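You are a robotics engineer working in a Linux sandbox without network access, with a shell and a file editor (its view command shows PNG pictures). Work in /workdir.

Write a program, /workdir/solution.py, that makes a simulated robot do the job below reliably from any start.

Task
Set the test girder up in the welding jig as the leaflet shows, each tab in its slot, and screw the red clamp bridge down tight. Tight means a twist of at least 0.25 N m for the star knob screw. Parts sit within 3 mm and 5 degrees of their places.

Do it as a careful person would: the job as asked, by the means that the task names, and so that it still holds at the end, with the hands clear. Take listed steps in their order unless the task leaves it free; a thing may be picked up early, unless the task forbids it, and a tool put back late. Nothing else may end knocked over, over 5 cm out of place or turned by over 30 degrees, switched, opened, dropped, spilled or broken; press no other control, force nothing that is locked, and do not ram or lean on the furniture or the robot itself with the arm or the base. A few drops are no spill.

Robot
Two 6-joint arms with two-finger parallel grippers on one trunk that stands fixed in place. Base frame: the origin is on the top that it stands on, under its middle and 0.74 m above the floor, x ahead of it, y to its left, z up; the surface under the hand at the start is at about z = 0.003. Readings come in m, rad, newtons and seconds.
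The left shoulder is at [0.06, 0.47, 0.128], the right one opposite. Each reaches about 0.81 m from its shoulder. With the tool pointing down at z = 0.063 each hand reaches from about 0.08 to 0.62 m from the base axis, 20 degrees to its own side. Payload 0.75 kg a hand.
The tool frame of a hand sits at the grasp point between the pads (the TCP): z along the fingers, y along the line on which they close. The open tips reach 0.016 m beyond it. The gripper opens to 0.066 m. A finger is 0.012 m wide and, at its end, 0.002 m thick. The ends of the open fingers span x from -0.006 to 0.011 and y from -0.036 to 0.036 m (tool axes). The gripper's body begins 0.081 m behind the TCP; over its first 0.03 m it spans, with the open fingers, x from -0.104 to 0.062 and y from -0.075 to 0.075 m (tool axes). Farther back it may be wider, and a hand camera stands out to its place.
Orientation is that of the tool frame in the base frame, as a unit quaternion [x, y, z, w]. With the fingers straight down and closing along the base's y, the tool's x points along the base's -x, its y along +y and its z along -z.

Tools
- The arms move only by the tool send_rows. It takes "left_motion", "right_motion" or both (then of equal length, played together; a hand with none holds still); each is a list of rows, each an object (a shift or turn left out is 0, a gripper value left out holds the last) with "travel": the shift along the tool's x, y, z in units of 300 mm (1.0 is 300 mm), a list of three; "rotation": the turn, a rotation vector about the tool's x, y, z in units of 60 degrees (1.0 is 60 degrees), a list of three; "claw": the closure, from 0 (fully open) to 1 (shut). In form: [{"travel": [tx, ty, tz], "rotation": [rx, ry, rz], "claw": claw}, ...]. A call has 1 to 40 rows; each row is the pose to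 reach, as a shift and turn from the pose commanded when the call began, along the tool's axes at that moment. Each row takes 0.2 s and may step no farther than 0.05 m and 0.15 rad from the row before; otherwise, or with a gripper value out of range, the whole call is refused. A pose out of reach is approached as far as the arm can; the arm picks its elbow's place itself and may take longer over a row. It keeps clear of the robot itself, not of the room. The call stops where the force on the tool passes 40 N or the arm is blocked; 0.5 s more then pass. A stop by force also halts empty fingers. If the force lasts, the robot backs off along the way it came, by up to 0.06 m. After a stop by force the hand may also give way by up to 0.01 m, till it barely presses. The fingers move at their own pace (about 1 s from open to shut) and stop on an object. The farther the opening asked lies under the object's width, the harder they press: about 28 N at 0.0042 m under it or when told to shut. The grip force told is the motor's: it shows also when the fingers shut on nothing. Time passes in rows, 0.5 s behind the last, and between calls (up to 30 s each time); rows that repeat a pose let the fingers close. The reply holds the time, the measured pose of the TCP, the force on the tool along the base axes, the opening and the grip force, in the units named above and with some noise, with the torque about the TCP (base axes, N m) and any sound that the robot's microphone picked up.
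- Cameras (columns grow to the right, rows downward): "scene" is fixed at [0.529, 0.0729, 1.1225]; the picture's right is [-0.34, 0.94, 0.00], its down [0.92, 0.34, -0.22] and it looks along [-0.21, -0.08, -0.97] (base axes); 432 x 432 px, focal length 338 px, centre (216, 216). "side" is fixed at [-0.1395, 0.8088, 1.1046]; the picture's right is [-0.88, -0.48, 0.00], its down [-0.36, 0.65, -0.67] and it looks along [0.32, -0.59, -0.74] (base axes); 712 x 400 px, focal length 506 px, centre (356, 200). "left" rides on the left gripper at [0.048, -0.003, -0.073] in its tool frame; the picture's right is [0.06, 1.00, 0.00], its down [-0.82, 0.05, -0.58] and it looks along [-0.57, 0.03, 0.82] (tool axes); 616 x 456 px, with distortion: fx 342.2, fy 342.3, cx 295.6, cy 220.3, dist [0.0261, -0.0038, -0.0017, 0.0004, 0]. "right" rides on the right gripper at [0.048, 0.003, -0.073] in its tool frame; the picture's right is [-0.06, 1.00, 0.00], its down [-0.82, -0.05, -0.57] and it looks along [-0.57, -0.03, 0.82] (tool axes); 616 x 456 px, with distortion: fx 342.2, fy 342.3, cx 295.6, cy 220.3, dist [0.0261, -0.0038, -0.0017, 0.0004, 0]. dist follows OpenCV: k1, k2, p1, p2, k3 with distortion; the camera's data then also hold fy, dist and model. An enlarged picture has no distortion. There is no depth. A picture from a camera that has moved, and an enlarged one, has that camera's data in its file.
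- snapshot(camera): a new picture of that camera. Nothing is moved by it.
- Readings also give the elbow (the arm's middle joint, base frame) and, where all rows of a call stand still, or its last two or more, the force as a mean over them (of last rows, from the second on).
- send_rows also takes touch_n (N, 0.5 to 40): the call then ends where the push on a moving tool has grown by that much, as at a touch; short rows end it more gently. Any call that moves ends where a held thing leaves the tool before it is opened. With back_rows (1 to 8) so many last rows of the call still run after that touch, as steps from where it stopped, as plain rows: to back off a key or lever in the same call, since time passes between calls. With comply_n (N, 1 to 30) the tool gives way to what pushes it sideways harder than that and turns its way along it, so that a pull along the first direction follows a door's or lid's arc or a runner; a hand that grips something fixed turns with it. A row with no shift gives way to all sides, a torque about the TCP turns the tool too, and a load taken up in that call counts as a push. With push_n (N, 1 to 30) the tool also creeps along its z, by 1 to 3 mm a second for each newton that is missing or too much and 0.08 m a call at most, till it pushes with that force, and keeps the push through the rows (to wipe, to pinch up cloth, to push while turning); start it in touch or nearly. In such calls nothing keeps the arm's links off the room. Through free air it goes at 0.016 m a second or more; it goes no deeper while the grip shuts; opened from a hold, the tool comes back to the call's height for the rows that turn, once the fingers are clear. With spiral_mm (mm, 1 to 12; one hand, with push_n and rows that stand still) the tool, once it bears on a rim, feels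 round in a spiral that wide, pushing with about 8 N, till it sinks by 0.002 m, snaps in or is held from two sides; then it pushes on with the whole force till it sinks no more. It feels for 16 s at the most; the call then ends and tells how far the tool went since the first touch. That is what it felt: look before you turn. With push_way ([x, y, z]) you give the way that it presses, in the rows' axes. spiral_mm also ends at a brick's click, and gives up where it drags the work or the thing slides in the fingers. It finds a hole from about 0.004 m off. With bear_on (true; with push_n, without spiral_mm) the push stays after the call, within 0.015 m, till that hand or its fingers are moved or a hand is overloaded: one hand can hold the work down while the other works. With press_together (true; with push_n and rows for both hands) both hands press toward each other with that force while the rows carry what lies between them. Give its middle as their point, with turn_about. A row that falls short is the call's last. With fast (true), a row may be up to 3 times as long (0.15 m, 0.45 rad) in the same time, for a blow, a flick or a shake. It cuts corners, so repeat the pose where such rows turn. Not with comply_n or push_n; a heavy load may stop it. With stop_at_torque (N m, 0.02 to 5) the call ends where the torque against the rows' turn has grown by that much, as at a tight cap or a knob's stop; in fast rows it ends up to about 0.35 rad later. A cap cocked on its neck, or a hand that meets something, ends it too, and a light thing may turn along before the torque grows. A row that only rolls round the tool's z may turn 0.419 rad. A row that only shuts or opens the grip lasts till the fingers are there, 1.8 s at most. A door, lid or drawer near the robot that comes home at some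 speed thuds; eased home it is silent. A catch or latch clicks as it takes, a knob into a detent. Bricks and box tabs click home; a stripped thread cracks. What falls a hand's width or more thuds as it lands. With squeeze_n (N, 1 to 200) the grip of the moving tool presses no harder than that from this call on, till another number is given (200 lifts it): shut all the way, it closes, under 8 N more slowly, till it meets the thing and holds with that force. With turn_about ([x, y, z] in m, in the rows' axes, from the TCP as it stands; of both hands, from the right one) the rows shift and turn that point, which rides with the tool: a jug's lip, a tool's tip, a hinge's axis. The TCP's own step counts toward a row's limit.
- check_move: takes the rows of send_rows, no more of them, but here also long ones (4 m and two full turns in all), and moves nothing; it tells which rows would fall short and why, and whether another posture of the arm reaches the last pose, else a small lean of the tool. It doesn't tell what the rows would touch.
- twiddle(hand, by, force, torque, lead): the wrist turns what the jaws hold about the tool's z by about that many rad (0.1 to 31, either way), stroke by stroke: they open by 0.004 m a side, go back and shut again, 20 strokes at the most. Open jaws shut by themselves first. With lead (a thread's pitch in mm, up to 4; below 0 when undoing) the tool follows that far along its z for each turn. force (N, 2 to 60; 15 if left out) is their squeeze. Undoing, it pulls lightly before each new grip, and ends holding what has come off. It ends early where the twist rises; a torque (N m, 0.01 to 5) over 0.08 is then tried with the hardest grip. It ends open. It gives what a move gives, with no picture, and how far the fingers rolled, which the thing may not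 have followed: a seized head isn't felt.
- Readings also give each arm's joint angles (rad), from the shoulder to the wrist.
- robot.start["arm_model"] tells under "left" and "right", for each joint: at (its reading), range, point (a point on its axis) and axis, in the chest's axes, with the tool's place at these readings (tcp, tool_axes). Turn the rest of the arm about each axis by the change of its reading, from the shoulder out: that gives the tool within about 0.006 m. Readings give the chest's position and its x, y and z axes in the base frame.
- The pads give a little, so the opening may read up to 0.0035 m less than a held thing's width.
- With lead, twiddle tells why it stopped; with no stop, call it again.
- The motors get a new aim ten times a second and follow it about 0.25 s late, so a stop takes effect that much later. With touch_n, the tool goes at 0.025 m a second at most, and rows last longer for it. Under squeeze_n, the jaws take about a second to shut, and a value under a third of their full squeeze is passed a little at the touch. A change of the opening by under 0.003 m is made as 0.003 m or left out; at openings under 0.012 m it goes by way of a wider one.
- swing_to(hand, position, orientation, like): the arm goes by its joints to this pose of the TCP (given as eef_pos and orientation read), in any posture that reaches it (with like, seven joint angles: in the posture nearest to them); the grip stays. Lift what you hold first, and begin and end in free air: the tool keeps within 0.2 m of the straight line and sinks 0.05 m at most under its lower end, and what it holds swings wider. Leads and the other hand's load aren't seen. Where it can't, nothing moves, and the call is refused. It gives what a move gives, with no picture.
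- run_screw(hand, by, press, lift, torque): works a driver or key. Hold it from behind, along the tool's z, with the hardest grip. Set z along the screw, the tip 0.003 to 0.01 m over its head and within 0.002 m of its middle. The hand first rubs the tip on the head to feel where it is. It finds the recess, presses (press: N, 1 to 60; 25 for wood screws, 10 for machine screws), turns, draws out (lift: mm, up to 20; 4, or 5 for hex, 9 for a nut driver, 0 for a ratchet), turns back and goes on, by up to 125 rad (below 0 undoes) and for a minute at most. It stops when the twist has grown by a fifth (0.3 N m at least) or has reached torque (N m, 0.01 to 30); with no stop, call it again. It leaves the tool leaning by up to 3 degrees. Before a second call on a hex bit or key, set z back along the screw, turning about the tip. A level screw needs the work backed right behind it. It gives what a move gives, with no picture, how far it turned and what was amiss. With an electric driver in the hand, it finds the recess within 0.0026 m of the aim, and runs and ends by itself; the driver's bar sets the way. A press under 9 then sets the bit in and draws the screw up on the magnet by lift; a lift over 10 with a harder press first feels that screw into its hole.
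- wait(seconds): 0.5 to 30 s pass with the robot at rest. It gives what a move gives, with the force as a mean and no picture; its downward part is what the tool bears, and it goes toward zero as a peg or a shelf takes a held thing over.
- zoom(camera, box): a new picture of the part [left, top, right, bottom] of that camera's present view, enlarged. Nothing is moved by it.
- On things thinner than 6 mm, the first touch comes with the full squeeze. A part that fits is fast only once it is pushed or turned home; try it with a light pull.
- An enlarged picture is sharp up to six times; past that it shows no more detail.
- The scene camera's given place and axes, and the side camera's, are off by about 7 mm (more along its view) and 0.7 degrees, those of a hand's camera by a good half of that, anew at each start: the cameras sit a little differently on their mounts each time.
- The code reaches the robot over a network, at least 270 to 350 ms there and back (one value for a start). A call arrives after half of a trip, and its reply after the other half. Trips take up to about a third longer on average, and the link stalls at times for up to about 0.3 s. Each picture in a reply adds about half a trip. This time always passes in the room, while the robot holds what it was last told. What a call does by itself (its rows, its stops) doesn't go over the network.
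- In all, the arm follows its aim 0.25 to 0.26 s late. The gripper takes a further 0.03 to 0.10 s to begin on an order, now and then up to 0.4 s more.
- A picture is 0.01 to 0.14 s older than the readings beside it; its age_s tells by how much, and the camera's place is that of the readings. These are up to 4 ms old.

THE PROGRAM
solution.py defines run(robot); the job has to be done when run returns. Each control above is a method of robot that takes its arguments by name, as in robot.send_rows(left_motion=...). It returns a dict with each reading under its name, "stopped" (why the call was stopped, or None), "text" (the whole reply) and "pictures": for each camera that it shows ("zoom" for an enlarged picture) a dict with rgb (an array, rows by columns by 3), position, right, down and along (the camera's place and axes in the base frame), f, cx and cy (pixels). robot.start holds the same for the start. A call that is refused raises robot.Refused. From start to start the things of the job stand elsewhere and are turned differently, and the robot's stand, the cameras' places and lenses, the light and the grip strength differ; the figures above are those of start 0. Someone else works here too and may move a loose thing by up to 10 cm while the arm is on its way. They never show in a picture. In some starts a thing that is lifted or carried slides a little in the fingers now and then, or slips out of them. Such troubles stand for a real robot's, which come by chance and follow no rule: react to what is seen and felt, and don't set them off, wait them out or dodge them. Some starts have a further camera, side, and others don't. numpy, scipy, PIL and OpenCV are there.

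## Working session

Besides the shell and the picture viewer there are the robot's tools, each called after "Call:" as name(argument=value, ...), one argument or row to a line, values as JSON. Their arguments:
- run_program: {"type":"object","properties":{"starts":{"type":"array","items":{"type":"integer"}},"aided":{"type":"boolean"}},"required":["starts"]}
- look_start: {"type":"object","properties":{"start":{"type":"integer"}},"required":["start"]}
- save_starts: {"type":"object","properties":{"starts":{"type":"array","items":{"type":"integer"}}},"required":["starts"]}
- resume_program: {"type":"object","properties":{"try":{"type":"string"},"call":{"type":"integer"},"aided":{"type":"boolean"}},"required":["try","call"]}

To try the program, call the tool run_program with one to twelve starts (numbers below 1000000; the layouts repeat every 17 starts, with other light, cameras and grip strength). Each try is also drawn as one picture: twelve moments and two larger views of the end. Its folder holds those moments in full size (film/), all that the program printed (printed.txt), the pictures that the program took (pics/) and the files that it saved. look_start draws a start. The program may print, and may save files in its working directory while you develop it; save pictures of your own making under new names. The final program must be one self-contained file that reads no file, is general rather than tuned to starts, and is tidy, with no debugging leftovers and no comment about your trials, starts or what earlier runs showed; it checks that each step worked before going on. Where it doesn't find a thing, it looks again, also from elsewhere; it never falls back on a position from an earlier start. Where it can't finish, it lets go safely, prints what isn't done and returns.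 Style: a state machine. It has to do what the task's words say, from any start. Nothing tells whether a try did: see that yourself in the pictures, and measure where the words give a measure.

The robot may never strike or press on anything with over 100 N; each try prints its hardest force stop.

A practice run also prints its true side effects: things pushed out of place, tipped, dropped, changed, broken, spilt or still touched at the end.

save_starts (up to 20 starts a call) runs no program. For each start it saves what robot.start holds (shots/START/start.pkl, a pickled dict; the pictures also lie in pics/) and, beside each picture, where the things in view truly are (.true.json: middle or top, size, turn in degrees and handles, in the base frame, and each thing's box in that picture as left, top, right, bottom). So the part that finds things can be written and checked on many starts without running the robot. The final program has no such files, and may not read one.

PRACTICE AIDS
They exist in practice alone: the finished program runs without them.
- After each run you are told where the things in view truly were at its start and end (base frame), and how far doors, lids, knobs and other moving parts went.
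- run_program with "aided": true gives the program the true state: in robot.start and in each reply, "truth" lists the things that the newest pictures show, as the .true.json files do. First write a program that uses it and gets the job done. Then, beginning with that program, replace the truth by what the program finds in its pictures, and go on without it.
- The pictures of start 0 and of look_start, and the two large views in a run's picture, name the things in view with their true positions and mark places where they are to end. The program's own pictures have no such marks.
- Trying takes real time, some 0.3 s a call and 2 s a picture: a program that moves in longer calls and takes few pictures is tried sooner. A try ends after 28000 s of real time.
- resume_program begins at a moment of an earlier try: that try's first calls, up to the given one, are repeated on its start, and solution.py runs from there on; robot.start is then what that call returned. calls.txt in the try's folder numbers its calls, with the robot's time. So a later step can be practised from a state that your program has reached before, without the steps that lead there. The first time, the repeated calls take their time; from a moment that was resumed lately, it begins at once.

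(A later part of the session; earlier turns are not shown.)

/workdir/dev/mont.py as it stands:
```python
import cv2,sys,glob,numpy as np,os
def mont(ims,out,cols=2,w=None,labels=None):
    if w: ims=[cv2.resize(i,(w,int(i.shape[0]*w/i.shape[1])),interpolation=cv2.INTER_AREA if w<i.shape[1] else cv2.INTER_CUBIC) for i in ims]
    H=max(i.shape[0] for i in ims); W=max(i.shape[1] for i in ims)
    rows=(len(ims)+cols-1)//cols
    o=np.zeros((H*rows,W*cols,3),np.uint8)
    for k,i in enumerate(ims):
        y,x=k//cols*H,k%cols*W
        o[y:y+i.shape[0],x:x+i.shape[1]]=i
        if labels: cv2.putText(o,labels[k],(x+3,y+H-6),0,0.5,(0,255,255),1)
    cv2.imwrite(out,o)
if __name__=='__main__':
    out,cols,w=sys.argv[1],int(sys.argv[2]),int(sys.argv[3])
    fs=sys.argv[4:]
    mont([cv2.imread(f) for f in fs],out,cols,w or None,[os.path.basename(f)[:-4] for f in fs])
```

```bash
cd /workdir; cat src/i_job.py
```

```text
from h_crew import *  # dev

# ---------------------------------------------------------------- the job

PATIENCE = 24
STROKE = 6 * 2 * math.pi / 7
# The wrist's own friction counts in its reading, so both lie above the 0.25 N m that the screws need.
TWIST_NEEDED, TWIST_AIMED = 0.42, 0.58


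class Job(Crew):
    """The state machine: each state is a method that returns the next one."""

    def __init__(self, robot):
        super().__init__(robot)
        self.planner = Planner(self.world, self.arms)
        self.move = self.giver = self.lost = None
        self.gates, self.tight = [], []
        self.tries = self.progress = self.setbacks = 0
        self.ready = False

    def run(self, state):
        while state:
            try:
                state = state()
            except (Trouble, self.robot.Refused) as trouble:
                print(f"Trouble: {trouble}")
                state = self.recover if self.patient() else self.give_up

    def patient(self):
        """Count one more attempt; returns whether the job has moved on lately."""
        done = sum(bool(part.seat) for part in self.world.parts) + len(self.tight)
        self.setbacks = 0 if done > self.progress else self.setbacks + 1
        self.progress = max(self.progress, done)
        return self.setbacks < PATIENCE

    # -- getting to know the place

    def wake(self):
        for arm in self.arms:
            arm.sync()
        return self.survey

    def survey(self):
        world = self.world
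        for view in self.overviews():
            if not world.jig:
                world.find_jig(view)
            if world.jig and world.anchor(view, world.jig):
                world.find_fixtures(view)
                world.find_missing(view)
                if world.rack and world.block and world.leaflet:
                    break
        if not world.jig or not world.rack:
            raise Trouble("the jig or the rack is not to be seen")
        return self.learn_arms

    def learn_arms(self):
        world, views = self.world, []
        for arm in self.arms:
            views += self.calibrate(arm)
            self.travel(arm, arm.rest)
        world.pole.pose = pose(np.mean([arm.foot.place - arm.footing for arm in self.arms], axis=0))
        for fixture in world.fixtures[1:]:
            fit = align(views, [fixture], world.bodies(fixture), fixture.middle, spread((2, 2, 0.05), (0, 0, 0.5)))
            if fit.support > 0.2:
                for body in [fixture] + [p for p in world.parts if p.distance(fixture, 3 * MM) < 3 * MM]:
                    body.pose = fit.moved(body.pose)
        self.ready = True
        return self.take_stock(views)

    def take_stock(self, views):
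        """Make sure of every part, so that none stands unseen in the arms' way."""
        world = self.world
        self.settle_doubts()
        for view in views:
            world.find_missing(view, world.jig.place, 0.3)
        for _ in range(2):
            self.sweep(NEEDED, None)
            if self.settle_doubts():
                break
        return self.choose

    def search(self):
        """Look again for the parts that the next step needs, and at what seems to be in their way."""
        world, seats = self.world, self.world.open_seats()
        kind, loose = seats[0].kind, [part for part in world.parts if not part.seat]
        wanted = [part for part in loose if part.kind is kind] + [Body(kind.shape, seat.pose) for seat in seats]
        for part in loose:
            if part in wanted or (part.shape.paint != PLAIN and min(part.distance(b, 0.03) for b in wanted) < 0.03):
                self.examine(part)
        if world.missing(kind):
            view = self.scene_view()
            world.anchor(view, world.jig)
            world.find_missing(view)
        self.sweep([kind], None)
        return self.choose

    def retrace(self):
        """Look for a lost part round the place where it was last."""
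        lost, self.lost = self.lost, None
        self.world.parts += self.world.find(self.surround(lost.spot), lost.kind, lost.spot, 0.13, 1)
        self.sweep([lost.kind], lost.spot)
        return self.choose

    # -- one part

    def choose(self):
        seats = self.world.open_seats()
        if not self.patient():
            return self.give_up
        if self.lost:
            return self.retrace
        for part in self.world.parts:
            self.move = part.leans and self.planner.again(part, part.seat)
            if self.move:
                return self.grasp
        if not seats:
            return self.tighten
        known = any(part.kind is seats[0].kind and not part.seat for part in self.world.parts)
        self.move = self.planner.next_move(seats) if known else None
        return self.inspect if self.move else self.search

    def inspect(self):
        """Look at the part and its neighbours from near by, and plan the move again."""
        part, seat = self.move.part, self.move.seat
        self.make_way(self.move.pick.arm, [self.move.pick.q])
        was_seated, part.seat = part.seat, None
        if not self.examine(part, self.move.pick) or (not was_seated and self.world.claim(part)):
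            return self.choose
        self.move = self.planner.again(part, seat)
        return self.grasp if self.move else self.choose

    def hover(self):
        """Bring the open hand before the part, and look at it from there."""
        part, pick = self.move.part, self.move.pick
        arm = pick.arm
        self.make_way(arm, [pick.q])
        self.travel(arm, arm.joints_for(pick.tool @ pose(-Z * pick.back)))
        arm.spread_fingers(pick.opening)
        return self.sight(arm, part.spot)

    def straddle(self):
        """Bring the open fingers to both sides of the part; returns the tool's pose that was aimed at."""
        part, pick = self.move.part, self.move.pick
        arm, tool = pick.arm, part.twin_near(pick.at) @ pick.local
        way, play = tool[:3, 2], (pick.opening - pick.grip.width) / 2
        arm.poise(shifted(tool, -way * 20 * MM), way, [PINCH], play / 4)
        short = arm.advance(tool, way, 0)
        if short > 1.5 * MM and arm.advance(tool, way, min(short, 5 * MM), 1.5) > 4 * MM:
            raise Trouble(f"the fingers do not get down to the {part.name}")
        return tool

    def grasp(self):
        part, pick = self.move.part, self.move.pick
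        arm, view = pick.arm, self.hover()
        if part.seat:
            self.world.check_seated([view], part.kind)
            if not part.leans:
                return self.choose
        elif self.world.follow([view], part, part.near(part.cov + part.loose(1.2, 1.5)),
                               part.near(part.loose(5, 6), 5)) is False:
            raise Trouble(f"the {part.name} is no longer where it was")
        tool = self.straddle()
        arm.spread_fingers(0)
        if not self.holds(arm):
            raise Trouble(f"the fingers did not close on the {part.name}")
        off = apply(inv(arm.tool()), apply(tool, PINCH)) - PINCH
        if part.seat:
            arm.take(part, inv(arm.tool()) @ part.pose)
            return self.straighten
        arm.take(part, part.kind.twin_near(pose(off * (1, 0, 1)) @ inv(pick.grip.tool), inv(tool) @ part.pose))
        if self.giver:
            giver, self.giver = self.giver, None
            self.withdraw(giver)
        else:
            self.tries = 0
            arm.reach(shifted(arm.tool(), Z * pick.rise), 5 * MM)
        return self.carry

    def straighten(self):
        """Stand a plate up that has tipped in its slot."""
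        part, arm = self.move.part, self.move.pick.arm
        arm.reach(slid_to(part.seat.pose, part.pose) @ inv(arm.hold), 1.2 * MM, 2 * MM)
        part.seat = None
        return self.release

    def holds(self, arm):
        width = self.move.pick.grip.width
        return 0.7 * width - 1.5 * MM < arm.width < width + 6 * MM

    def gauge(self, arm, gate=None):
        """Measure how a part lies in the fingers, and its guide in the jig; at a gate the other hand looks too."""
        part, world = arm.load, self.world
        if not self.holds(arm):
            raise Trouble(f"the {part.name} has left the fingers")
        views = self.views(arm, bool(gate))
        adrift = views[0].doubt_at(part.spot)
        if gate and np.trace(adrift[:3, :3]) > (1.2 * MM) ** 2:
            # The hand's own camera has no fixture in sight: it tells the hold, and the other one where the hand is.
            world.check_seated(views[1:], gate.guide)
            world.track(views[:1], part, *arm.slides())
            held = part.pose
            seen = world.track(views[1:], part, part.near(part.cov + adrift), part.near(4 * (part.cov + adrift), 5))
            arm.base = part.pose @ inv(held) @ arm.base
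        else:
            world.check_seated(views, gate and gate.guide)
            edge_on = not gate and arm.width < 8 * MM
            seen = world.track(views, part, *arm.slides()[:1 if edge_on else None])
        if gate and seen is False:
            raise Trouble(f"the {part.name} is not where it should be in the fingers")
        arm.hold = inv(arm.tool()) @ part.pose

    def views(self, arm, watched):
        """The hand's own view of the moving part and, if it is watched, the other's view of it and of its seat."""
        part = self.move.part
        views = [self.sight(arm, part.spot)]
        if watched:
            corners = np.vstack([apply(at, part.shape.hull) for at in (part.pose, self.move.seat.pose)])
            size = max(0.17, 0.04 + norm(np.ptp(corners, axis=0)))
            views.append(self.sight(self.other(arm), (corners.min(0) + corners.max(0)) / 2, size))
        return views

    def goal(self, gate=None, height=None):
        """The pose of the moving part in its seat, or at a gate, or at a height in line with a gate."""
        seat, place = self.move.seat, self.move.place
        at = seat.kind.twin_near(self.world.guided(seat, gate and gate.guide), place.tool @ place.arm.hold)
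        if gate:
            at = shifted(at, seat.pose[:3, :3] @ np.r_[gate.shift[:2], gate.shift[2] if height is None else height])
        return at

    def carry(self):
        """See how the part lies in the fingers, and bring it over its seat with the other hand looking on."""
        move = self.move
        arm = move.pick.arm
        self.gauge(arm)
        found = self.planner.held(arm, move.pick.grip, [move.seat])
        return self.bring(*found) if found and (move.place or found[0].cost < HANDOVER) else self.offer

    def offer(self):
        """Hold the part out to the other hand, which can take it by a grip that suits the seat better."""
        move, arm = self.move, self.move.pick.arm
        end = self.planner.site(move.part, move.seat)
        places = [place for each in self.arms for place in end.shortlist(each)]
        handover = cheapest_handover(move.part, arm, Grip(inv(arm.hold), move.pick.grip.width, 0), places)
        stances = handover and self.planner.meeting(arm, self.other(arm), move.pick.grip, handover)
        self.tries += 1
        if not stances or self.tries > 5:
            raise Trouble(f"the {move.part.name} can't be set as it is held")
        giving, taking = stances
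        self.make_way(arm, [giving.q])
        self.travel(arm, giving.q)
        self.gauge(arm)
        if not finger_gap(Grip(inv(arm.hold), giving.grip.width, 0), Grip(taking.local, taking.grip.width, 0)):
            return self.offer
        self.giver, move.pick, move.place = giving, taking, handover.place
        return self.grasp

    def bring(self, place, seat):
        move, arm = self.move, place.arm
        move.place, move.seat = place, seat
        self.gates, self.tries = list(seat.gates), 0
        aside = seat.pose[:3, :3] @ (seat.gates[0].shift * (1, 1, 0)) if seat.gates else np.zeros(3)
        postures = [place.q, arm.joints_for(place.tool @ pose(-Z * place.back)),
                    arm.joints_for(shifted(place.tool, aside + Z * (place.rise + 5 * MM)))]
        self.make_way(arm, postures)
        self.travel(arm, postures[-1])
        if not seat.gates:
            return self.set_down
        self.watch(arm, Body(arm.load.shape, self.goal(seat.gates[-1])), postures)
        self.gauge(arm, seat.gates[0])
        return self.line_up

    def line_up(self):
        """Bring the part to its next gate, as the cameras measure it."""
        arm, gate = self.move.pick.arm, self.gates[0]
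        toes = Body(arm.load.shape, self.goal(gate)).toes
        for _ in range(3):
            arm.poise(self.goal(gate) @ inv(arm.hold), -Z, apply(arm.hold, toes), gate.play)
            self.gauge(arm, gate)
            across, along = arm.miss(self.goal(gate) @ inv(arm.hold), -Z, apply(arm.hold, toes))
            if across < 1.4 * gate.play and abs(along) < 3.5 * MM:
                break
        if norm(gate.shift[:2]) > 2 * MM:
            self.gates.pop(0)
            return self.line_up
        return self.insert

    def insert(self):
        """Lower the part from its gate to the next one or into its seat, and feel for the way in if it stays up."""
        part, arm, gate = self.move.part, self.move.pick.arm, self.gates[0]
        last = len(self.gates) == 1
        goal = self.goal(gate, 0 if last else self.gates[1].shift[2] + 12 * MM)
        if arm.advance(goal @ inv(arm.hold), -Z, 3 * MM) > 2.5 * MM and self.tries:
            arm.press(7, spiral_mm=2.5)
        self.gauge(arm, gate)
        toes = Body(part.shape, goal).toes
        heights = (apply(part.pose, toes) - apply(goal, toes))[:, 2]
        # Fingertips that reach past the part's underside touch down first; it then falls that little way.
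        fall = min(4 * MM, -room(arm.fingers(goal @ inv(arm.hold), arm.width), self.world.fixtures, 0))
        if max(heights.mean(), heights.max() - 2.2 * MM) < 2.3 * MM + fall or (not last and heights.max() < 50 * MM):
            self.gates.pop(0)
            return self.release if last else self.line_up
        self.tries += 1
        arm.reach(shifted(arm.tool(), Z * max(gate.shift[2] - heights.min(), 4 * MM)), 4 * MM, 0.004)
        self.gauge(arm, gate)
        if self.tries == 4 or not self.planner.held(arm, self.move.pick.grip, [self.move.seat]):
            raise Trouble(f"the {part.name} does not go into its seat")
        return self.line_up

    def set_down(self):
        """Stand the part on a level top."""
        arm = self.move.pick.arm
        arm.poise(shifted(self.goal(), Z * 12 * MM) @ inv(arm.hold), -Z, [PINCH], 4 * MM)
        arm.advance(self.goal() @ inv(arm.hold), -Z, 5 * MM)
        return self.release

    def release(self):
        self.withdraw(self.move.place)
        return self.verify

    @staticmethod
    def withdraw(stance):
        arm = stance.arm
        arm.relax()
        arm.take(None, None)
        arm.spread_fingers(max(stance.opening, 14 * MM))
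        arm.reach(arm.tool() @ pose(-Z * stance.back), 10 * MM)

    def verify(self):
        """See whether the part has stayed where it was put."""
        move, world = self.move, self.world
        part, arm = move.part, move.pick.arm
        views = self.views(arm, bool(move.seat.gates))
        world.check_seated(views, *UPRIGHT_PLATES * (part.kind in UPRIGHT_PLATES))
        guesses = [part.near(part.loose(2, 3), 3)]
        if move.seat in world.open_seats():
            guesses += part.stands(slid_to(move.seat.pose, part.twin_near(move.seat.pose)))
        seen = world.track(views, part, *guesses)
        if not seen and not self.examine(part):
            self.sweep([part.kind], part.spot)
        elif move.seat in world.open_seats() and not world.claim(part):
            part.failures.append((arm, move.pick.grip))
        self.move = None
        return self.choose

    # -- the screws

    def tighten(self):
        """Bring a hand straight over a screw that is not tight yet."""
        slack = [part for part in self.world.seated(SCREW) if part not in self.tight]
        if not slack:
            return self.finish
        part = slack[0]
        site = self.planner.site(part, holds=[(arm, KNOB) for arm in self.arms])
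        self.move, self.tries = cheapest_move(part, site, site), 0
        if not self.move:
            raise Trouble(f"no hand gets over the {part.name}")
        other = self.other(self.move.pick.arm)
        self.travel(other, other.rest)
        self.hover()
        self.thread_left()
        self.straddle()
        return self.turn

    def thread_left(self):
        """Measure how far the screw under the hand still has to go down."""
        part, arm = self.move.part, self.move.pick.arm
        guesses = [part.near(part.loose((0.4, 0.4, 2), 0.4)), part.near(part.loose((1, 1, 6), 1.5), 5)]
        if not self.world.track([self.sight(arm, part.spot)], part, *guesses):
            part.seat = None
            raise Trouble(f"the {part.name} is not in its hole")
        return part.place[2] - JIG_TOP - BRIDGE_TOP

    def turn(self):
        """One stroke of the wrist: back with the fingers open, and on with the knob between them."""
        part, arm = self.move.part, self.move.pick.arm
        arm.spread_fingers(58 * MM)
        arm.roll(-STROKE / 2)
        before, left = part.place[2], self.thread_left()
        self.tries = 0 if part.place[2] < before - 0.6 * MM else self.tries + 1
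        if self.tries > 4:
            part.seat = None if left > 7 * MM else part.seat
            raise Trouble(f"the {part.name} does not go down")
        arm.reach(part.twin_near(arm.tool() @ inv(KNOB.tool)) @ KNOB.tool, 2.5 * MM)
        arm.spread_fingers(0)
        if not self.holds(arm):
            raise Trouble(f"the fingers did not close on the {part.name}")
        resisted = arm.roll(STROKE / 2, 0.4 if left > 2.5 * MM else 0.12, stop_at_torque=0.15)
        return self.pull_tight if resisted or arm.twist > 0.2 else self.turn

    def pull_tight(self):
        """Turn on by small steps until the twist is well past what is asked, or the fingers slip."""
        part, pick = self.move.part, self.move.pick
        arm, most = pick.arm, 0.0
        for _ in range(20):
            if most > TWIST_AIMED or arm.twist < most - 0.15 or arm.command[5] > arm.limits[5, 1] - 0.1:
                break
            arm.roll(arm.command[5] + 0.04)
            most = max(most, arm.twist)
        arm.relax()
        arm.spread_fingers(58 * MM)
        if most < TWIST_NEEDED:
            return self.turn
        if self.thread_left() > 1.5 * MM:
            raise Trouble(f"the {part.name} jams above the bridge")
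        self.tight.append(part)
        arm.reach(arm.tool() @ pose(-Z * pick.back), 10 * MM)
        self.move = None
        return self.choose

    # -- endings and mishaps

    def recover(self):
        """Get the hand clear after a trouble, and set down what it still holds."""
        if not self.ready:
            return self.survey
        if not self.move:
            return self.choose
        part, pick = self.move.part, self.move.pick
        arm = pick.arm
        part.failures.append((arm, pick.grip))
        reply = self.robot.wait(seconds=1)
        for each in self.arms:
            each.read(reply)
        if arm.load and self.holds(arm):
            return self.put_back
        if arm.load:
            self.world.parts.remove(part)
            self.lost = part
            arm.take(None, None)
        if self.giver:
            self.move.pick, self.move.place, self.giver = self.giver, None, None
        else:
            self.move = None
        if clearance(arm, arm.q, self.obstacles(arm), 15 * MM) < 15 * MM:
            arm.spread_fingers(max(arm.width, pick.opening))
            arm.reach(arm.tool() @ pose(-Z * pick.back), 10 * MM)
        return self.carry if self.move else self.choose

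    def put_back(self):
        """Lift the held part clear and take it to a berth, from where it can be picked up anew."""
        part, pick = self.move.part, self.move.pick
        arm = pick.arm
        for _ in range(6):
            if clearance(arm, arm.q, self.obstacles(arm), 10 * MM) < 10 * MM:
                arm.reach(shifted(arm.tool(), Z * 20 * MM), 8 * MM)
        berths = [berth for berth in self.world.berths(part, part.place, 0) if berth.on is not self.world.jig]
        found = self.planner.held(arm, pick.grip, berths)
        if found:
            return self.bring(*found)
        self.let_go(arm)
        return self.recover

    def let_go(self, arm):
        """Lower what an arm holds until it touches, and open the fingers."""
        for _ in range(4):
            height = arm.tool()[2, 3]
            if arm.press(3) or arm.tool()[2, 3] > height - 50 * MM:
                break
        arm.spread_fingers(arm.width + 12 * MM)
        arm.reach(arm.tool() @ pose(-Z * 50 * MM), 10 * MM)

    def give_up(self):
        for arm in self.arms:
            with contextlib.suppress(Trouble, self.robot.Refused):
                if arm.load:
                    self.let_go(arm)
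            arm.take(None, None)
        return self.finish

    def finish(self):
        for arm in self.arms:
            with contextlib.suppress(Trouble, self.robot.Refused):
                self.travel(arm, arm.rest)
        undone = [f"{count - len(self.world.seated(kind))} x {kind.name} not set" for kind, count in NEEDED.items()
                  if len(self.world.seated(kind)) < count]
        undone += [f"{2 - len(self.tight)} x {SCREW.name} not tight"] * (len(self.tight) < 2)
        print("Not done: " + "; ".join(undone) if undone else "The girder is set up and clamped.")


def run(robot):
    job = Job(robot)
    job.run(job.wake)
```

```bash
cd /workdir; cat dev/tracer.py; cat dev/show.py; cat dev/ed.py dev/sol.sh dev/sum.sh dev/lg.sh dev/build.py; ls runs | tail -20
```

```text
"""Logging and checkpoints for practice runs."""
import sys,os,pickle,time,traceback,io
os.environ['OMP_NUM_THREADS']=os.environ['OPENBLAS_NUM_THREADS']='1'
sys.path[:0]=['/workdir/src','/workdir/dev']
import numpy as np, cv2
cv2.setNumThreads(1)
import a_geom,b_shape,c_models,d_vision,e_arm,f_world,g_plan,h_crew,i_job
from i_job import *
MODS=[a_geom,b_shape,c_models,d_vision,e_arm,f_world,g_plan,h_crew,i_job]
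np.set_printoptions(precision=2,suppress=True,linewidth=200)
LOG=None; T0=time.time(); JOB=None; BOT=None
def log(*a):
    if LOG: print('%4d %5.0f'%(BOT.n,time.time()-T0),*a,file=LOG,flush=True)
class Bot:
    def __init__(s,r,n=0): s.r=r; s.n=n; s.start=r.start; s.Refused=r.Refused; s.last=None; s.t=0
    def __getattr__(s,name):
        f=getattr(s.r,name)
        def call(**kw):
            r=f(**kw); s.n+=1
            if 'time' in r: s.last=r
            note_truth(r)
            odd={k:v for k,v in kw.items() if not k.endswith('motion') and k not in('camera','box')}
            txt=[l for l in r['text'].split('\n') if l and not any(l.startswith(p) for p in('time','left_','right_','chest','picture','Picture','left joints allow','right joints allow')) and 'joints allow' not in l]
            odd.pop('stop_at_torque',0)
            if name not in('snapshot','zoom','swing_to') and (odd or r.get('stopped') or txt): log('   call',name,{k:np.round(v,2).tolist() if not isinstance(v,str) else v for k,v in odd.items()},r.get('stopped'),' | '.join(txt)[:700])
            return r
        return call
def registry():
    reg={}
    for k,v in vars(i_job).items():
        if isinstance(v,Shape): reg[k]=v
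        if isinstance(v,Kind):
            reg[k]=v; reg[k+'.shape']=v.shape
            for i,g in enumerate(v.grips): reg['%s.%d'%(k,i)]=g
    for k,v in FINGERS.items(): reg['finger%d'%k]=v
    return reg
REG=registry(); IDS={id(v):k for k,v in REG.items()}
class Pk(pickle.Pickler):
    def persistent_id(s,o):
        if isinstance(o,Bot): return 'bot'
        if isinstance(o,np.ndarray) and o.ndim==3 and o.size>1e5: return 'img'
        return IDS.get(id(o))
class Un(pickle.Unpickler):
    def persistent_load(s,k): return BOT if k=='bot' else None if k=='img' else REG.get(k)
def load(f):
    d=Un(open(f,'rb')).load()
    for a in d[0].arms if isinstance(d,tuple) else ():
        if hasattr(a,'eye_cov'): a.faults[15:]=gap(a.eye,a.bracket); del a.eye_cov
    return d
def mm(v): return np.round(np.asarray(v)*1000,1)
def step(g): return '%s %s°'%(mm(g[:3]),np.round(np.degrees(g[3:]),1))
def patch(cls,name):
    def deco(f):
        old=getattr(cls,name); setattr(cls,name,lambda s,*a,**k:f(old,s,*a,**k))
    return deco
FITS=[]
_align=d_vision.align
def align2(*a):
    f=_align(*a); FITS.append(f); del FITS[:-30]; return f
for m in MODS[3:]: m.align=align2
def keep(tag,view,bodies,others,extra=None):
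    if os.path.isdir('fit'):
        Pk(open('fit/%04d_%s.pkl'%(getattr(view,'n',BOT.n),tag),'wb')).dump(dict(view=view,bodies=bodies,others=others,extra=extra))
@patch(Arm,'look')
def _(old,s,*a,**k):
    v=old(s,*a,**k); v.n=BOT.n; v.hand=s.hand; return v
@patch(World,'anchor')
def _(old,s,view,fixture):
    p,cov=view.pose,view.cov; r=old(s,view,fixture); f=FITS[-1]
    if r or f.extent: log('   anchor',getattr(view,'hand','scene'),fixture.name,'OK' if r else 'FAIL','s%.2f a%d st%.1f'%(f.support,f.amount,f.strain),step(gap(p,view.pose)))
    B=[fixture]+[p for p in s.parts if p.seat and p.kind is not SCREW and fixture is s.jig]
    if r or f.extent: keep('anchor',view,B,s.bodies(*B),(p,cov))
    return r
@patch(World,'track')
def _(old,s,views,part,*guesses):
    p=part.pose; del FITS[:]; r=old(s,views,part,*guesses); ns=len(part.kind.spins); F=FITS[-len(guesses)*ns:]
    F=[max(F[i*ns:i*ns+ns],key=lambda f:f.merit) for i in range(len(guesses))]
    k=int(np.argmax([f.merit-g[2] for f,g in zip(F,guesses)])); f=F[k]
    log('   track','+'.join(getattr(v,'hand','scene')[0] for v in views),part.name,r,'g%d'%k,'m'+'/'.join('%.0f'%f.merit for f in F),'s%.2f a%d st%.1f'%(f.support,f.amount,f.strain),step(gap(p,part.pose)) if r else '','at',mm(part.spot),true_error(s,part))
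    for v in views: keep('track_'+part.name.split()[-1]+('_seated' if part.seat else ''),v,[part],s.bodies(part),(p,guesses))
    return r
TRUTH={}
WORDS={'stop disc':'disc','brass stud':'stud','web':'web plate'}
def true_error(w,part):
    if not TRUTH or not w.jig: return ''
    def centre(p):
        return p.middle
    pairs=[]
    for p in w.parts:
        if p.seat and p.kind is DISC:
            c=[np.array(t['centre']) for t in TRUTH.get('discs',[])]
            if c:
                t=min(c,key=lambda t:norm(t-p.middle))
                if norm(t-p.middle)<0.02: pairs.append((apply(p.seat.pose,p.shape.middle),t))
    if len(pairs)<3: pairs=TRUTH.get('pairs',[])
    if len(pairs)<3: return ''
    a,b=np.array(pairs).transpose(1,0,2); za,zb=(a-a.mean(0))[:,:2]@(1,1j),(b-b.mean(0))[:,:2]@(1,1j)
    R=rot(Z*np.angle(np.vdot(za,zb))); est=R@(part.middle-a.mean(0))+b.mean(0)
    c=[t for t in TRUTH.get('now',[]) if WORDS.get(part.name,part.name) in t['name']]
    if not c: return ''
    t=min(c,key=lambda t:norm(np.array(t['centre'])-est))
    return 'ERR %s tilt %s/%.0f'%(mm((est-t['centre'])@w.jig.pose[:3,:3]),t['tilt'],np.degrees(min(angle(part.pose[:3,2],Z),angle(part.pose[:3,2],-Z))))
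def register(job,start):
    T=start.get('truth'); pairs=[]
    if not T: return
    T=T if isinstance(T,list) else T.get('things',[])
    for it in range(2):
        off=np.median([t-m for m,t in pairs],axis=0) if pairs else 0; pairs=[]
        for p in job.world.parts:
            c=[np.array(t['centre']) for t in T if WORDS.get(p.name,p.name) in t['name']]
            if c and p.kind in (DISC,STUD,WEB,TOP_FLANGE,BOTTOM_FLANGE):
                t=min(c,key=lambda t:norm(t-p.middle-off))
                if norm(t-p.middle-off)<(0.012 if it else 0.035): pairs.append((p.middle,t))
    TRUTH['pairs']=pairs
def note_truth(r):
    T=r.get('truth')
    if not T or not r.get('pictures'): return
    T=T if isinstance(T,list) else T.get('things',[])
    now={(t['name'],tuple(np.round(t['centre'],2))):t for t in T}
    TRUTH['now']=list(T)+[t for t in TRUTH.get('prev',[]) if not any(u['name']==t['name'] and norm(np.array(u['centre'])-t['centre'])<0.015 for u in T)]
    TRUTH['prev']=list(T)
    D=[t for t in T if 'disc' in t['name']]
    TRUTH['discs']=D+[t for t in TRUTH.get('discs',[]) if not any(norm(np.array(u['centre'])-t['centre'])<0.02 for u in D)]
@patch(World,'find')
def _(old,s,views,kind,*a,**k):
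    for view in views: keep('find_'+kind.name.split()[-1],view,[],s.bodies(),(kind,a,k,s))
    t=time.process_time(); r=old(s,views,kind,*a,**k)
    log('   find',len(views),kind.name,'%.1fs'%(time.process_time()-t),*['%.2f%s t%d'%(p.merit,mm(p.spot).round(),np.degrees(angle(p.pose[:3,2],Z)))+' '+true_error(s,p) for p in r]); return r
@patch(Arm,'learn_fingers')
def _(old,s):
    r=old(s); log('   fingers',s.hand,r,' '.join('%.2f'%f.support for f in FITS[-18:]),step(gap(s.mount,s.eye))); return r
@patch(Arm,'follow')
def _(old,s,way,*a,**k):
    old(s,way,*a,**k); log('   follow',s.hand,len(way),'miss',step(gap(s.tool(way[-1]),s.tool())),'at',mm(s.tool()[:3,3]).round(),'w%.1f'%(s.width*1000),'F',np.round(BOT.last[s.hand+'_ft_force']))
@patch(Arm,'spread_fingers')
def _(old,s,w,*a,**k):
    t=s.tool(); old(s,w,*a,**k); log('   claw',s.hand,'%.1f -> %.1f'%(w*1000,s.width*1000),'moved',step(gap(t,s.tool())))
@patch(Job,'gauge')
def _(old,s,arm,gate=None):
    h=arm.hold; r=old(s,arm,gate); p=arm.load
    if gate is not None:
        G=s.goal(gate,0); toes=Body(p.shape,G).toes; d=(apply(p.pose,toes)-apply(G,toes))@s.world.jig.pose[:3,:3]
        log('  GAUGE toes',mm(d.mean(0)),'turn',np.round(np.degrees(gap(G,p.pose)[3:])@s.world.jig.pose[:3,:3],1),'hold',step(gap(h,arm.hold)))
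    else: log('  HOLD',step(gap(h,arm.hold)))
    return r
@patch(Arm,'advance')
def _(old,s,tool,way,*a):
    n=BOT.n; r=old(s,tool,way,*a); log('   advance',s.hand,BOT.n-n,'short %.1f'%(r*1000),'miss',step(gap(tool,s.tool())),'w%.1f'%(s.width*1000),'F',np.round(BOT.last[s.hand+'_ft_force'])); return r
@patch(Arm,'roll')
def _(old,s,to,*a,**k):
    t=s.tool(); r=old(s,to,*a,**k); log('   roll',s.hand,'to %.2f q %.3f twist %.2f'%(to,s.q[5],s.twist),mm(gap(t,s.tool())[:3]),'w%.1f'%(s.width*1000),'CUT' if r else ''); return r
@patch(Arm,'sync')
def _(old,s):
    t=s.tool(); n=BOT.n; old(s); log('   sync',s.hand,'OK' if BOT.n>n else 'REFUSED',step(gap(t,s.tool())))
@patch(Arm,'learn_friction')
def _(old,s,before,moved):
    print(s.hand,s.load.name.replace(' ','_') if s.load else '-',*np.round(np.r_[s.q,s.command-s.q,s.heading,moved],4),file=open('lead.txt','a')); old(s,before,moved)
def describe(job):
    m=job.move
    if not m: return ''
    lean=lambda s:np.degrees(angle(s.tool[:3,2],-Z)) if s else -1
    return '%s %s %s -> %s %s lean %d/%d cost %.1f'%(m.pick.arm.hand,m.part.name,mm(m.part.spot).round(),m.seat.on.name if m.seat.on else 'table',mm(m.seat.local[:3,3]).round(),lean(m.pick),lean(m.place),m.cost)
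STATES=[n for n in('survey learn_arms choose search retrace inspect grasp straighten carry offer line_up insert set_down release verify tighten turn pull_tight recover put_back review_all finish give_up').split() if hasattr(Job,n)]
STOP=[None]
def hook(name):
    @patch(Job,name)
    def _(old,s):
        Pk(open('ck/%04d_%s.pkl'%(BOT.n,name),'wb')).dump((s,name,BOT.n))
        log('==',name,describe(s) if name in('inspect','grasp') else '')
        if STOP[0] and STOP[0](s,name): log('STOP'); return None
        t=time.process_time(); m=s.move
        try: r=old(s)
        except Trouble as e: log('!! TROUBLE',e); raise
        if name=='learn_arms': register(s,BOT.start)
        if name=='verify' and m: log('  VERIFY',m.part.name,'LEANS' if m.part.leans else 'seated' if m.part.seat else 'not seated',step(gap(m.seat.pose,m.part.twin_near(m.seat.pose))))
        if time.process_time()-t>8: log('   cpu %.0f s'%(time.process_time()-t))
        return r
for n in STATES: hook(n)
RESTEP=True
def restep(job):
    new=leaflet_steps(job.world.jig) if job.world.jig else []
    for a,b in zip(sum(job.world.steps,[]),sum(new,[])): a.gates,a.local=b.gates,b.local
def begin(robot,ck=None):
    global LOG,BOT,T0
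    T0=time.time(); LOG=open('log.txt','w'); BOT=Bot(robot)
    for d in('ck','fit'): os.makedirs(d,exist_ok=True)
    if ck is None: job=Job(BOT); return job,job.wake
    job,name,BOT.n=load(ck); job.planner.__class__=Planner
    for p in job.world.parts: p.shape=p.kind.shape
    if RESTEP: restep(job)
    for a in job.arms: a.read(robot.start) if 'time' in robot.start else None
    for a in job.arms:
        if not hasattr(a,'friction'): a.friction=FRICTION.copy(); a.sync()
    for b,sh in((job.world.rack,RACK),(job.world.block,BLOCK)):
        if b: b.shape=sh
    return job,getattr(job,name)
def go(robot,ck=None,stop=None,state=None):
    job,first=begin(robot,ck); STOP[0]=stop
    try: job.run(getattr(job,state) if state else first)
    except Exception: log(traceback.format_exc()); print(traceback.format_exc()[-400:])
    print('calls',BOT.n,'real %d s cpu %d s'%(time.time()-T0,time.process_time()),'seated',sum(bool(p.seat) for p in job.world.parts))
    return job
"""show.py run out cols size item...   item = call[:raw]; draws the last fit of that call, cropped round the part"""
import sys,glob,os; sys.path[:0]=['/workdir/dev']
import tracer; from tracer import *
from util import draw,mont,filepic
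def picfile(run,n):
    calls=[int(l.split()[0]) for l in open(f'/workdir/runs/{run}/calls.txt') if l.split()[-1] in('snapshot','zoom')]
    fs=sorted([f for f in glob.glob(f'/workdir/runs/{run}/pics/*.png') if not os.path.basename(f).startswith('000')],key=lambda f:int(os.path.basename(f).split('_')[0]))
    return fs[calls.index(n)-len(calls)]
def view_of(run,f):
    d=load(f); v=d['view']; n=int(os.path.basename(f)[:4])
    p=filepic(picfile(run,n)); w=View(p); v.rgb,v.smooth,v.grain=w.rgb,w.smooth,w.grain
    return d,v
def crop(run,item,size,half=None):
    n,*opt=item.split(':'); tag=[o for o in opt if o not in('raw','all','full')]
    fs=sorted(glob.glob(f'/workdir/runs/{run}/fit/{int(n):04d}_{tag[0] if tag else "track"}*.pkl'),key=lambda f:('seated' not in f,os.path.getmtime(f))) or glob.glob(f'/workdir/runs/{run}/fit/{int(n):04d}_*.pkl')
    d,v=view_of(run,fs[-1]); B=d['bodies']; sc=3
    v.rgb0=v.rgb; g=np.clip(v.rgb/255,0,1)**0.65*255; v.rgb=g
    if 'raw' in opt or not B: im=cv2.resize(g[:,:,::-1].astype(np.uint8),None,fx=sc,fy=sc,interpolation=cv2.INTER_CUBIC)
    elif 'all' in opt: im=draw(v,[b for b in B+d['others'] if len(b.shape.samples)],[],sc)
    else: im=draw(v,B,d['others'],sc)
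    if B and 'full' not in opt:
        px=v.project(apply(B[0].pose,B[0].shape.hull))*sc; px=np.clip(px,0,(im.shape[1],im.shape[0])); c=(px.min(0)+px.max(0))/2; h=min(np.ptp(px,axis=0).max()*0.62+20,im.shape[0]/2)
        c=np.clip(c,h,(im.shape[1]-h,im.shape[0]-h)); im=im[int(c[1]-h):int(c[1]+h),int(c[0]-h):int(c[0]+h)]
    return cv2.resize(im,(size,size*im.shape[0]//im.shape[1]),interpolation=cv2.INTER_AREA)
if __name__=='__main__':
    run,cols,size=sys.argv[1],int(sys.argv[2]),int(sys.argv[3]); items=sys.argv[4:]
    mont([crop(run,i,size) for i in items],'/tmp/s.png',cols,None,items)
import os
def sub(path, old, new, count=1):
    path=os.path.join('/workdir',path if '.' in path else 'src/'+path+'.py'); s=open(path).read()
    assert old in s, (path, old)
    open(path,'w').write(s.replace(old,new,count))
def cut(path, start, end, new):
    path=os.path.join('/workdir',path if '.' in path else 'src/'+path+'.py'); s=open(path).read(); i=s.index(start); j=s.index(end,i) if end else len(s)
    open(path,'w').write(s[:i]+new+s[j:])
#!/bin/bash
# sol.sh [ck-file|-] [stop-expr] [state]
ck=None; [ -n "$1" ] && [ "$1" != "-" ] && ck="'/workdir/runs/$1'"
st=None; [ -n "$3" ] && st="'$3'"
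cat > /workdir/solution.py <<F
import sys; sys.path.insert(0,'/workdir/dev'); import tracer
def run(robot): tracer.go(robot, ck=$ck, stop=lambda job,name: ${2:-job.setbacks>6}, state=$st)
F
#!/bin/bash
# sum.sh run : one line per move, with troubles
awk '/== grasp|TROUBLE|VERIFY.*(LEANS|not seated)|== search|== give_up|== finish|== straighten|== put_back|STOP|Traceback|Error|cpu|sound|stopped/' /workdir/runs/$1/log.txt | grep -v "torque grew" | sed -E 's/^ *([0-9]+) +[0-9]+ +/\1 /; s/  +/ /g; s/\[ /[/g; s/\.([] ])/\1/g; s/== grasp //; s/(left|right) /\1:/; s/left:/L /; s/right:/R /; s/stop disc/disc/; s/star knob //; s/cost /c/' | cut -c1-${W:-130}
#!/bin/bash
# lg.sh run from to [exclude-regex]
awk -v a=$2 -v b=$3 '$1>=a && $1<=b' /workdir/runs/$1/log.txt | grep -v "None stops so far\|${4:-anchor}" | sed -E 's/^ *([0-9]+) +[0-9]+ +/\1 /; s/  +/ /g; s/\[ /[/g' | cut -c1-${W:-150}
import glob,re,sys
out=[]
for f in sorted(glob.glob('/workdir/src/[a-i]_*.py')):
    lines=[l for l in open(f).read().split('\n') if not l.rstrip().endswith('# dev')]
    out.append('\n'.join(lines).strip('\n'))
text='\n\n\n'.join(out)+'\n'
path=sys.argv[1] if len(sys.argv)>1 else '/workdir/solution.py'
open(path,'w').write(text); compile(text,path,'exec')
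print(path,text.count('\n'),'lines; long:',sum(len(l)>124 for l in text.split('\n')))
021_start58
022_start68
022_start69
022_start70
022_start71
023_start85
023_start86
023_start89
023_start93
024_start3
025_start3
026_start3
027_start22
027_start24
027_start30
027_start70
028_start102
028_start103
028_start106
028_start110
```

```bash
cd /workdir; cp -r src src_v9; for r in runs/0[12][0-9]_*; do f=$r/log.txt; [ -f $f ] || continue; n=$(grep -c "== grasp" $f); l=$(grep "left the fingers" $f | sed -E 's/^ *([0-9]+).*TROUBLE the (.*) has left.*/\1:\2/' | tr '\n' ';'); echo "$(basename $r) g$n $(tail -1 $f | awk '{print $1, $2"s"}') $l"; done | awk '$2!="g0"' | cut -c1-170
```

```text
011_start19 g2 126 356s 
015_start36 g14 852 2127s 
015_start39 g2  s 
015_start41 g15 564 1336s 
015_start47 g12 673 1669s 
017_start53 g10 423 1163s 
017_start56 g12 471 1281s 
017_start58 g19 801 2165s 
017_start64 g13 515 1313s 
018_start58 g3 764 71s 
019_start58 g2 904 888s 
021_start58 g2 1098 1085s 
022_start68 g5 266 1278s 
022_start69 g3 351 1988s 
022_start70 g19 1037 3993s 
022_start71 g22 1067 3895s 
023_start85 g8 282 824s 
023_start86 g13 438 1238s 
023_start89 g13 586 1555s 
023_start93 g12 364 913s 
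027_start22 g9 307 864s 
027_start24 g7 273 1146s 
027_start30 g7 233 648s 
027_start70 g13 431 1356s 
028_start102 g11 531 1280s 
028_start103 g22 1031 2674s 
028_start106 g20 870 2319s 
028_start110 g7 327 790s 
```

```bash
cd /workdir; cat dev/exp5.py; cat dev/mf.py; sed -n 1,200p dev/util.py | grep -n "^def"
```

```text
"""Drop practice: each listed kind is picked, let fall on its way, and has to be brought to a seat."""
import tracer,traceback,time,os
from tracer import *
def trial(job,kind,rng,share):
    w=job.world; P=job.planner
    loose=[p for p in w.parts if p.kind is kind and not p.seat]
    if not loose: return
    part=loose[rng.integers(len(loose))]
    real=[s for step in job.real_steps for s in step if s.kind is kind and s not in [p.seat for p in w.parts]]
    if kind in (DISC,STUD): seat=real[rng.integers(len(real))]
    elif kind is SCREW: seat=min([s for s in w.berths(part,part.place,0) if s.on],key=lambda s:s.cost)
    elif kind is BRIDGE: seat=Seat(kind,w.jig,at(),[Gate((0,0,11),0.7)])
    else:
        place=min((pl for k,pl in RACK_PLACES if k is kind),key=lambda pl:norm((w.rack.pose@pl)[:3,3]-part.place))
        seat=Seat(kind,w.rack,place,[Gate((0,0,20),0.6)])
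    w.steps=[]
    site=P.site(part); picks=sorted([s for a in job.arms for s in site.shortlist(a)],key=lambda s:s.cost)
    if not picks: log('NO PICK',kind.name); return
    job.move=Move(part,picks[0],picks[0],seat,0)
    job.make_way(picks[0].arm,[picks[0].q])
    if not job.examine(part,picks[0]): log('NOT THERE'); return
    site=P.site(part); pick=min([s for a in job.arms for s in site.shortlist(a)],key=lambda s:s.cost)
    job.move=Move(part,pick,pick,seat,0); job.grasp(); arm=pick.arm
    if share:
        to=(w.jig.place-part.place)*(1,1,0)*share+Z*0.035
        q=arm.solve(shifted(arm.tool(),to))
        if q is not None: job.travel(arm,q)
    log('DROP',kind.name,'from',mm(part.spot))
    arm.spread_fingers(arm.width+12*MM); arm.spread_fingers(0)
    # the others of its kind are not to stand in for it
    others=[p for p in loose if p is not part]
    for p in others: p.seat=Seat(kind,None,p.pose)
    leans=Part.leans; Part.leans=False
    w.steps=[[seat]]; job.setbacks=0; job.progress=99; n=tracer.BOT.n
    tracer.STOP[0]=lambda job,name: name=='choose' and (not w.open_seats() or job.setbacks>6) or job.setbacks>10
    try: job.run(job.recover)
    finally: Part.leans=leans
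    ok=not w.open_seats(); tracer.STOP[0]=None
    for p in w.parts:
        if p.seat and (p.seat.on is not w.jig): p.seat=None
    msg='RESULT %s %s calls %d'%(kind.name,'ok' if ok else 'FAILED',tracer.BOT.n-n); log(msg); print(msg)
    if any(a.load for a in job.arms): job.give_up()
    job.move=job.giver=job.lost=None
def run(robot,plans,limit):
    job,first=tracer.begin(robot); tracer.STOP[0]=lambda job,name: name=='choose'
    n=int(os.getcwd().split('start')[-1]); rng=np.random.default_rng(n)
    job.run(first); job.real_steps=job.world.steps; tracer.STOP[0]=None
    for name,share in plans[n]:
        if time.time()-tracer.T0>limit: break
        try: trial(job,globals()[name],rng,share)
        except Exception:
            log(traceback.format_exc()); print(traceback.format_exc()[-300:]); tracer.STOP[0]=None
            job.give_up(); job.move=job.giver=job.lost=None
"""mf.py run centre_mm radius call call ...: joint find from saved find views"""
from show import *
import f_world
run=sys.argv[1]; c=np.array(eval(sys.argv[2]))*MM; rad=float(sys.argv[3]); V=[]
for n in sys.argv[4:]:
    f=sorted(glob.glob(f'/workdir/runs/{run}/fit/{int(n):04d}_find*.pkl'))[0]; d,v=view_of(run,f)
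    if not V: kind,a,k,w=d['extra']
    V.append(v)
f_world.LIKELY_JOINTLY=0.15
t=time.time(); r=w.find(V,kind,c,rad,3)
print(run,kind.name,'%.0fs'%(time.time()-t),*['%.2f%s t%d'%(p.merit,mm(p.spot).round(),np.degrees(angle(p.pose[:3,2],Z))) for p in r])
if r and os.environ.get('PIC'):
    ims=[]
    for v in V:
        im=draw(v,r[:1],w.bodies(),3); c=v.project(r[0].spot)*3; h=190; c=np.clip(c,h,(im.shape[1]-h,im.shape[0]-h)).astype(int)
        ims.append(im[c[1]-h:c[1]+h,c[0]-h:c[0]+h])
    cv2.imwrite(os.environ['PIC'],np.hstack(ims))
5:def draw(view,bodies,others=(),scale=2,colour=(0,255,0),im=None,box=None):
14:def rectify(view,T,xs,ys,res=8):
18:def snaps(run):
21:def bundle(build,P,free,views,rounds=4,cov=None,reach=(5,4,3,3,3,3,3,3),quiet=False,others=()):
46:def grid(im,xs,ys,res,step=10):
55:def filepic(f):
57:def fingers0(view,T,w):
63:def grav(c,q):
70:def view3(h,r,p):
```

```bash
cd /workdir; for r in 015_start39 015_start41 017_start64 022_start71 023_start85 027_start30 028_start106 028_start103 028_start102 023_start86 023_start89 023_start93 017_start56; do echo "$r: $(grep -h "TROUBLE\|thud" runs/$r/log.txt | sed -E 's/^ *([0-9]+) +[0-9]+ +/\1 /; s/!! TROUBLE//' | cut -c1-70 | head -6 | tr '\n' ';')"; done; echo; for r in runs/027*; do echo $r; grep -h "RESULT\|DROP" $r/log.txt | sed -E 's/^ *([0-9]+) +[0-9]+ +/\1 /' | tr '\n' ';'; echo; done; sed -n 1,20p dev/util.py
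```

```text
015_start39: 99 call send_rows {} stopped in row 8 (left hand): the held thing left;99  the left arm stopped: stopped in row 8 (left hand): the held thing;
015_start41: 294  the left arm stopped: stopped in row 7 (left hand): the held thin;458  the stiffener is not where it should be in the fingers;503  the stiffener is not where it should be in the fingers;
017_start64: 139  the right arm stopped: stopped in row 5 (right hand): the held th;231  the right arm stopped: stopped in row 5 (right hand): the held th;317  a pose is out of the right arm's reach;441  the left arm stopped: stopped in row 15 (left hand): the held thi;500  the web is no longer where it was;
022_start71: 96  the right arm stopped: stopped in row 5 (right hand): the held thi;277  the stop disc does not go into its seat;
023_start85: 247  the right arm stopped: stopped in row 5 (right hand): the held th;256  the stop disc is no longer where it was;277  the left arm stopped: stopped in row 4 (left hand): the held thin;
027_start30: 
028_start106: 59  the stop disc is no longer where it was;
028_start103: 478  the web is no longer where it was;923  the star knob screw is not where it should be in the fingers;998  the star knob screw is not where it should be in the fingers;1003  the star knob screw is not where it should be in the fingers;1006  the star knob screw is not where it should be in the fingers;1009  the star knob screw is not where it should be in the fingers;
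028_start102: 488  the stiffener does not go into its seat;497  the stiffener is not where it should be in the fingers;500  the stiffener is not where it should be in the fingers;504  the stiffener is not where it should be in the fingers;507  the stiffener is not where it should be in the fingers;510  the stiffener is not where it should be in the fingers;
023_start86: 393  the left arm stopped: out of reach;402  the left arm stopped: out of reach;413  the left arm stopped: out of reach;426  the left arm stopped: out of reach;438  the left arm stopped: out of reach;
023_start89: 256  the stop disc can't be set as it is held;411  the bottom flange does not go into its seat;448  the bottom flange can't be set as it is held;505  the bottom flange does not go into its seat;509  the left arm stopped: stopped in row 3 (left hand): the force on ;582  the bottom flange does not go into its seat;
023_start93: 321  the left arm stopped: out of reach;332  the left arm stopped: out of reach;343  the left arm stopped: out of reach;354  the left arm stopped: out of reach;364  the left arm stopped: out of reach;
017_start56: 263  a pose is out of the right arm's reach;266  the right arm stopped: stopped in row 4 (right hand): the force o;349  the fingers do not get down to the brass stud;455  the web is no longer where it was;468  the fingers did not close on the web;

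runs/027_start22
66 DROP end plate from [382.5 208.7 104.1];136 RESULT end plate ok calls 68;148 DROP stiffener from [455.9 419.5  67. ];174 RESULT stiffener FAILED calls 24;187 DROP brass stud from [389.3 -85.6 153.5];228 RESULT brass stud ok calls 39;241 DROP bottom flange from [239.7 325.8  75.4];286 RESULT bottom flange ok calls 43;299 DROP web from [388.3 394.9  78.2];307 RESULT web ok calls 6;
runs/027_start24
66 DROP web from [380.9 392.7  69.5];84 RESULT web ok calls 16;97 DROP stiffener from [406.1 325.5 103.3];139 RESULT stiffener FAILED calls 40;152 DROP star knob screw from [ 249.7 -180.4   94.9];224 RESULT star knob screw ok calls 70;245 DROP end plate from [413.  271.2 108.9];273 RESULT end plate FAILED calls 26;
runs/027_start30
80 DROP clamp bridge from [ 446.6 -263.9  128.8];126 RESULT clamp bridge ok calls 44;139 DROP end plate from [412.5 215.4 101.9];196 RESULT end plate ok calls 55;225 DROP top flange from [323.8 394.6  38.9];233 RESULT top flange ok calls 6;
runs/027_start70
65 DROP stiffener from [377.6 278.2 105.4];78 RESULT stiffener FAILED calls 11;91 DROP web from [343.8 257.2  97. ];260 RESULT web ok calls 167;272 DROP end plate from [455.2 276.5  65.6];313 RESULT end plate ok calls 39;326 DROP stop disc from [ 433.6 -120.4   81.5];375 RESULT stop disc ok calls 47;388 DROP stiffener from [455.3 411.1  67.4];431 RESULT stiffener FAILED calls 41;
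import sys,pickle,glob,json; sys.path[:0]=['/workdir/src','/workdir/dev']
from d_vision import *
from mont import mont
np.set_printoptions(precision=2,suppress=True,linewidth=170)
def draw(view,bodies,others=(),scale=2,colour=(0,255,0),im=None,box=None):
    if im is None: im=cv2.resize(np.clip(view.rgb[:,:,::-1],0,255).astype(np.uint8),None,fx=scale,fy=scale,interpolation=cv2.INTER_CUBIC)
    e=Edges([view],bodies,others)
    if len(e.points):
        e.search(3); b,_=e.match(np.zeros(len(e.points)),1.2)
        for p,q in zip(e.pixels,b):
            c=tuple(int(round(x*16)) for x in (p+0.5)*scale-0.5)
            cv2.circle(im,c,14,colour if q>0.35 else (255,0,255),-1,cv2.LINE_AA,4)
    return im
def rectify(view,T,xs,ys,res=8):
    gx,gy=np.meshgrid(np.arange(xs[0],xs[1],1/res),np.arange(ys[0],ys[1],1/res))
    px=view.project(apply(T,np.stack([gx,gy,0*gx],-1)*MM)).astype(np.float32)
    return cv2.remap(view.rgb,px[...,0],px[...,1],cv2.INTER_CUBIC)
def snaps(run):
    return [(tag,h,r0,r['pictures'][h if tag=='snap' else 'zoom']) for tag,h,r0,r in pickle.load(open(f'/workdir/runs/{run}/log.pkl','rb')) if tag in('snap','zoom')]
from scipy.spatial import cKDTree
```

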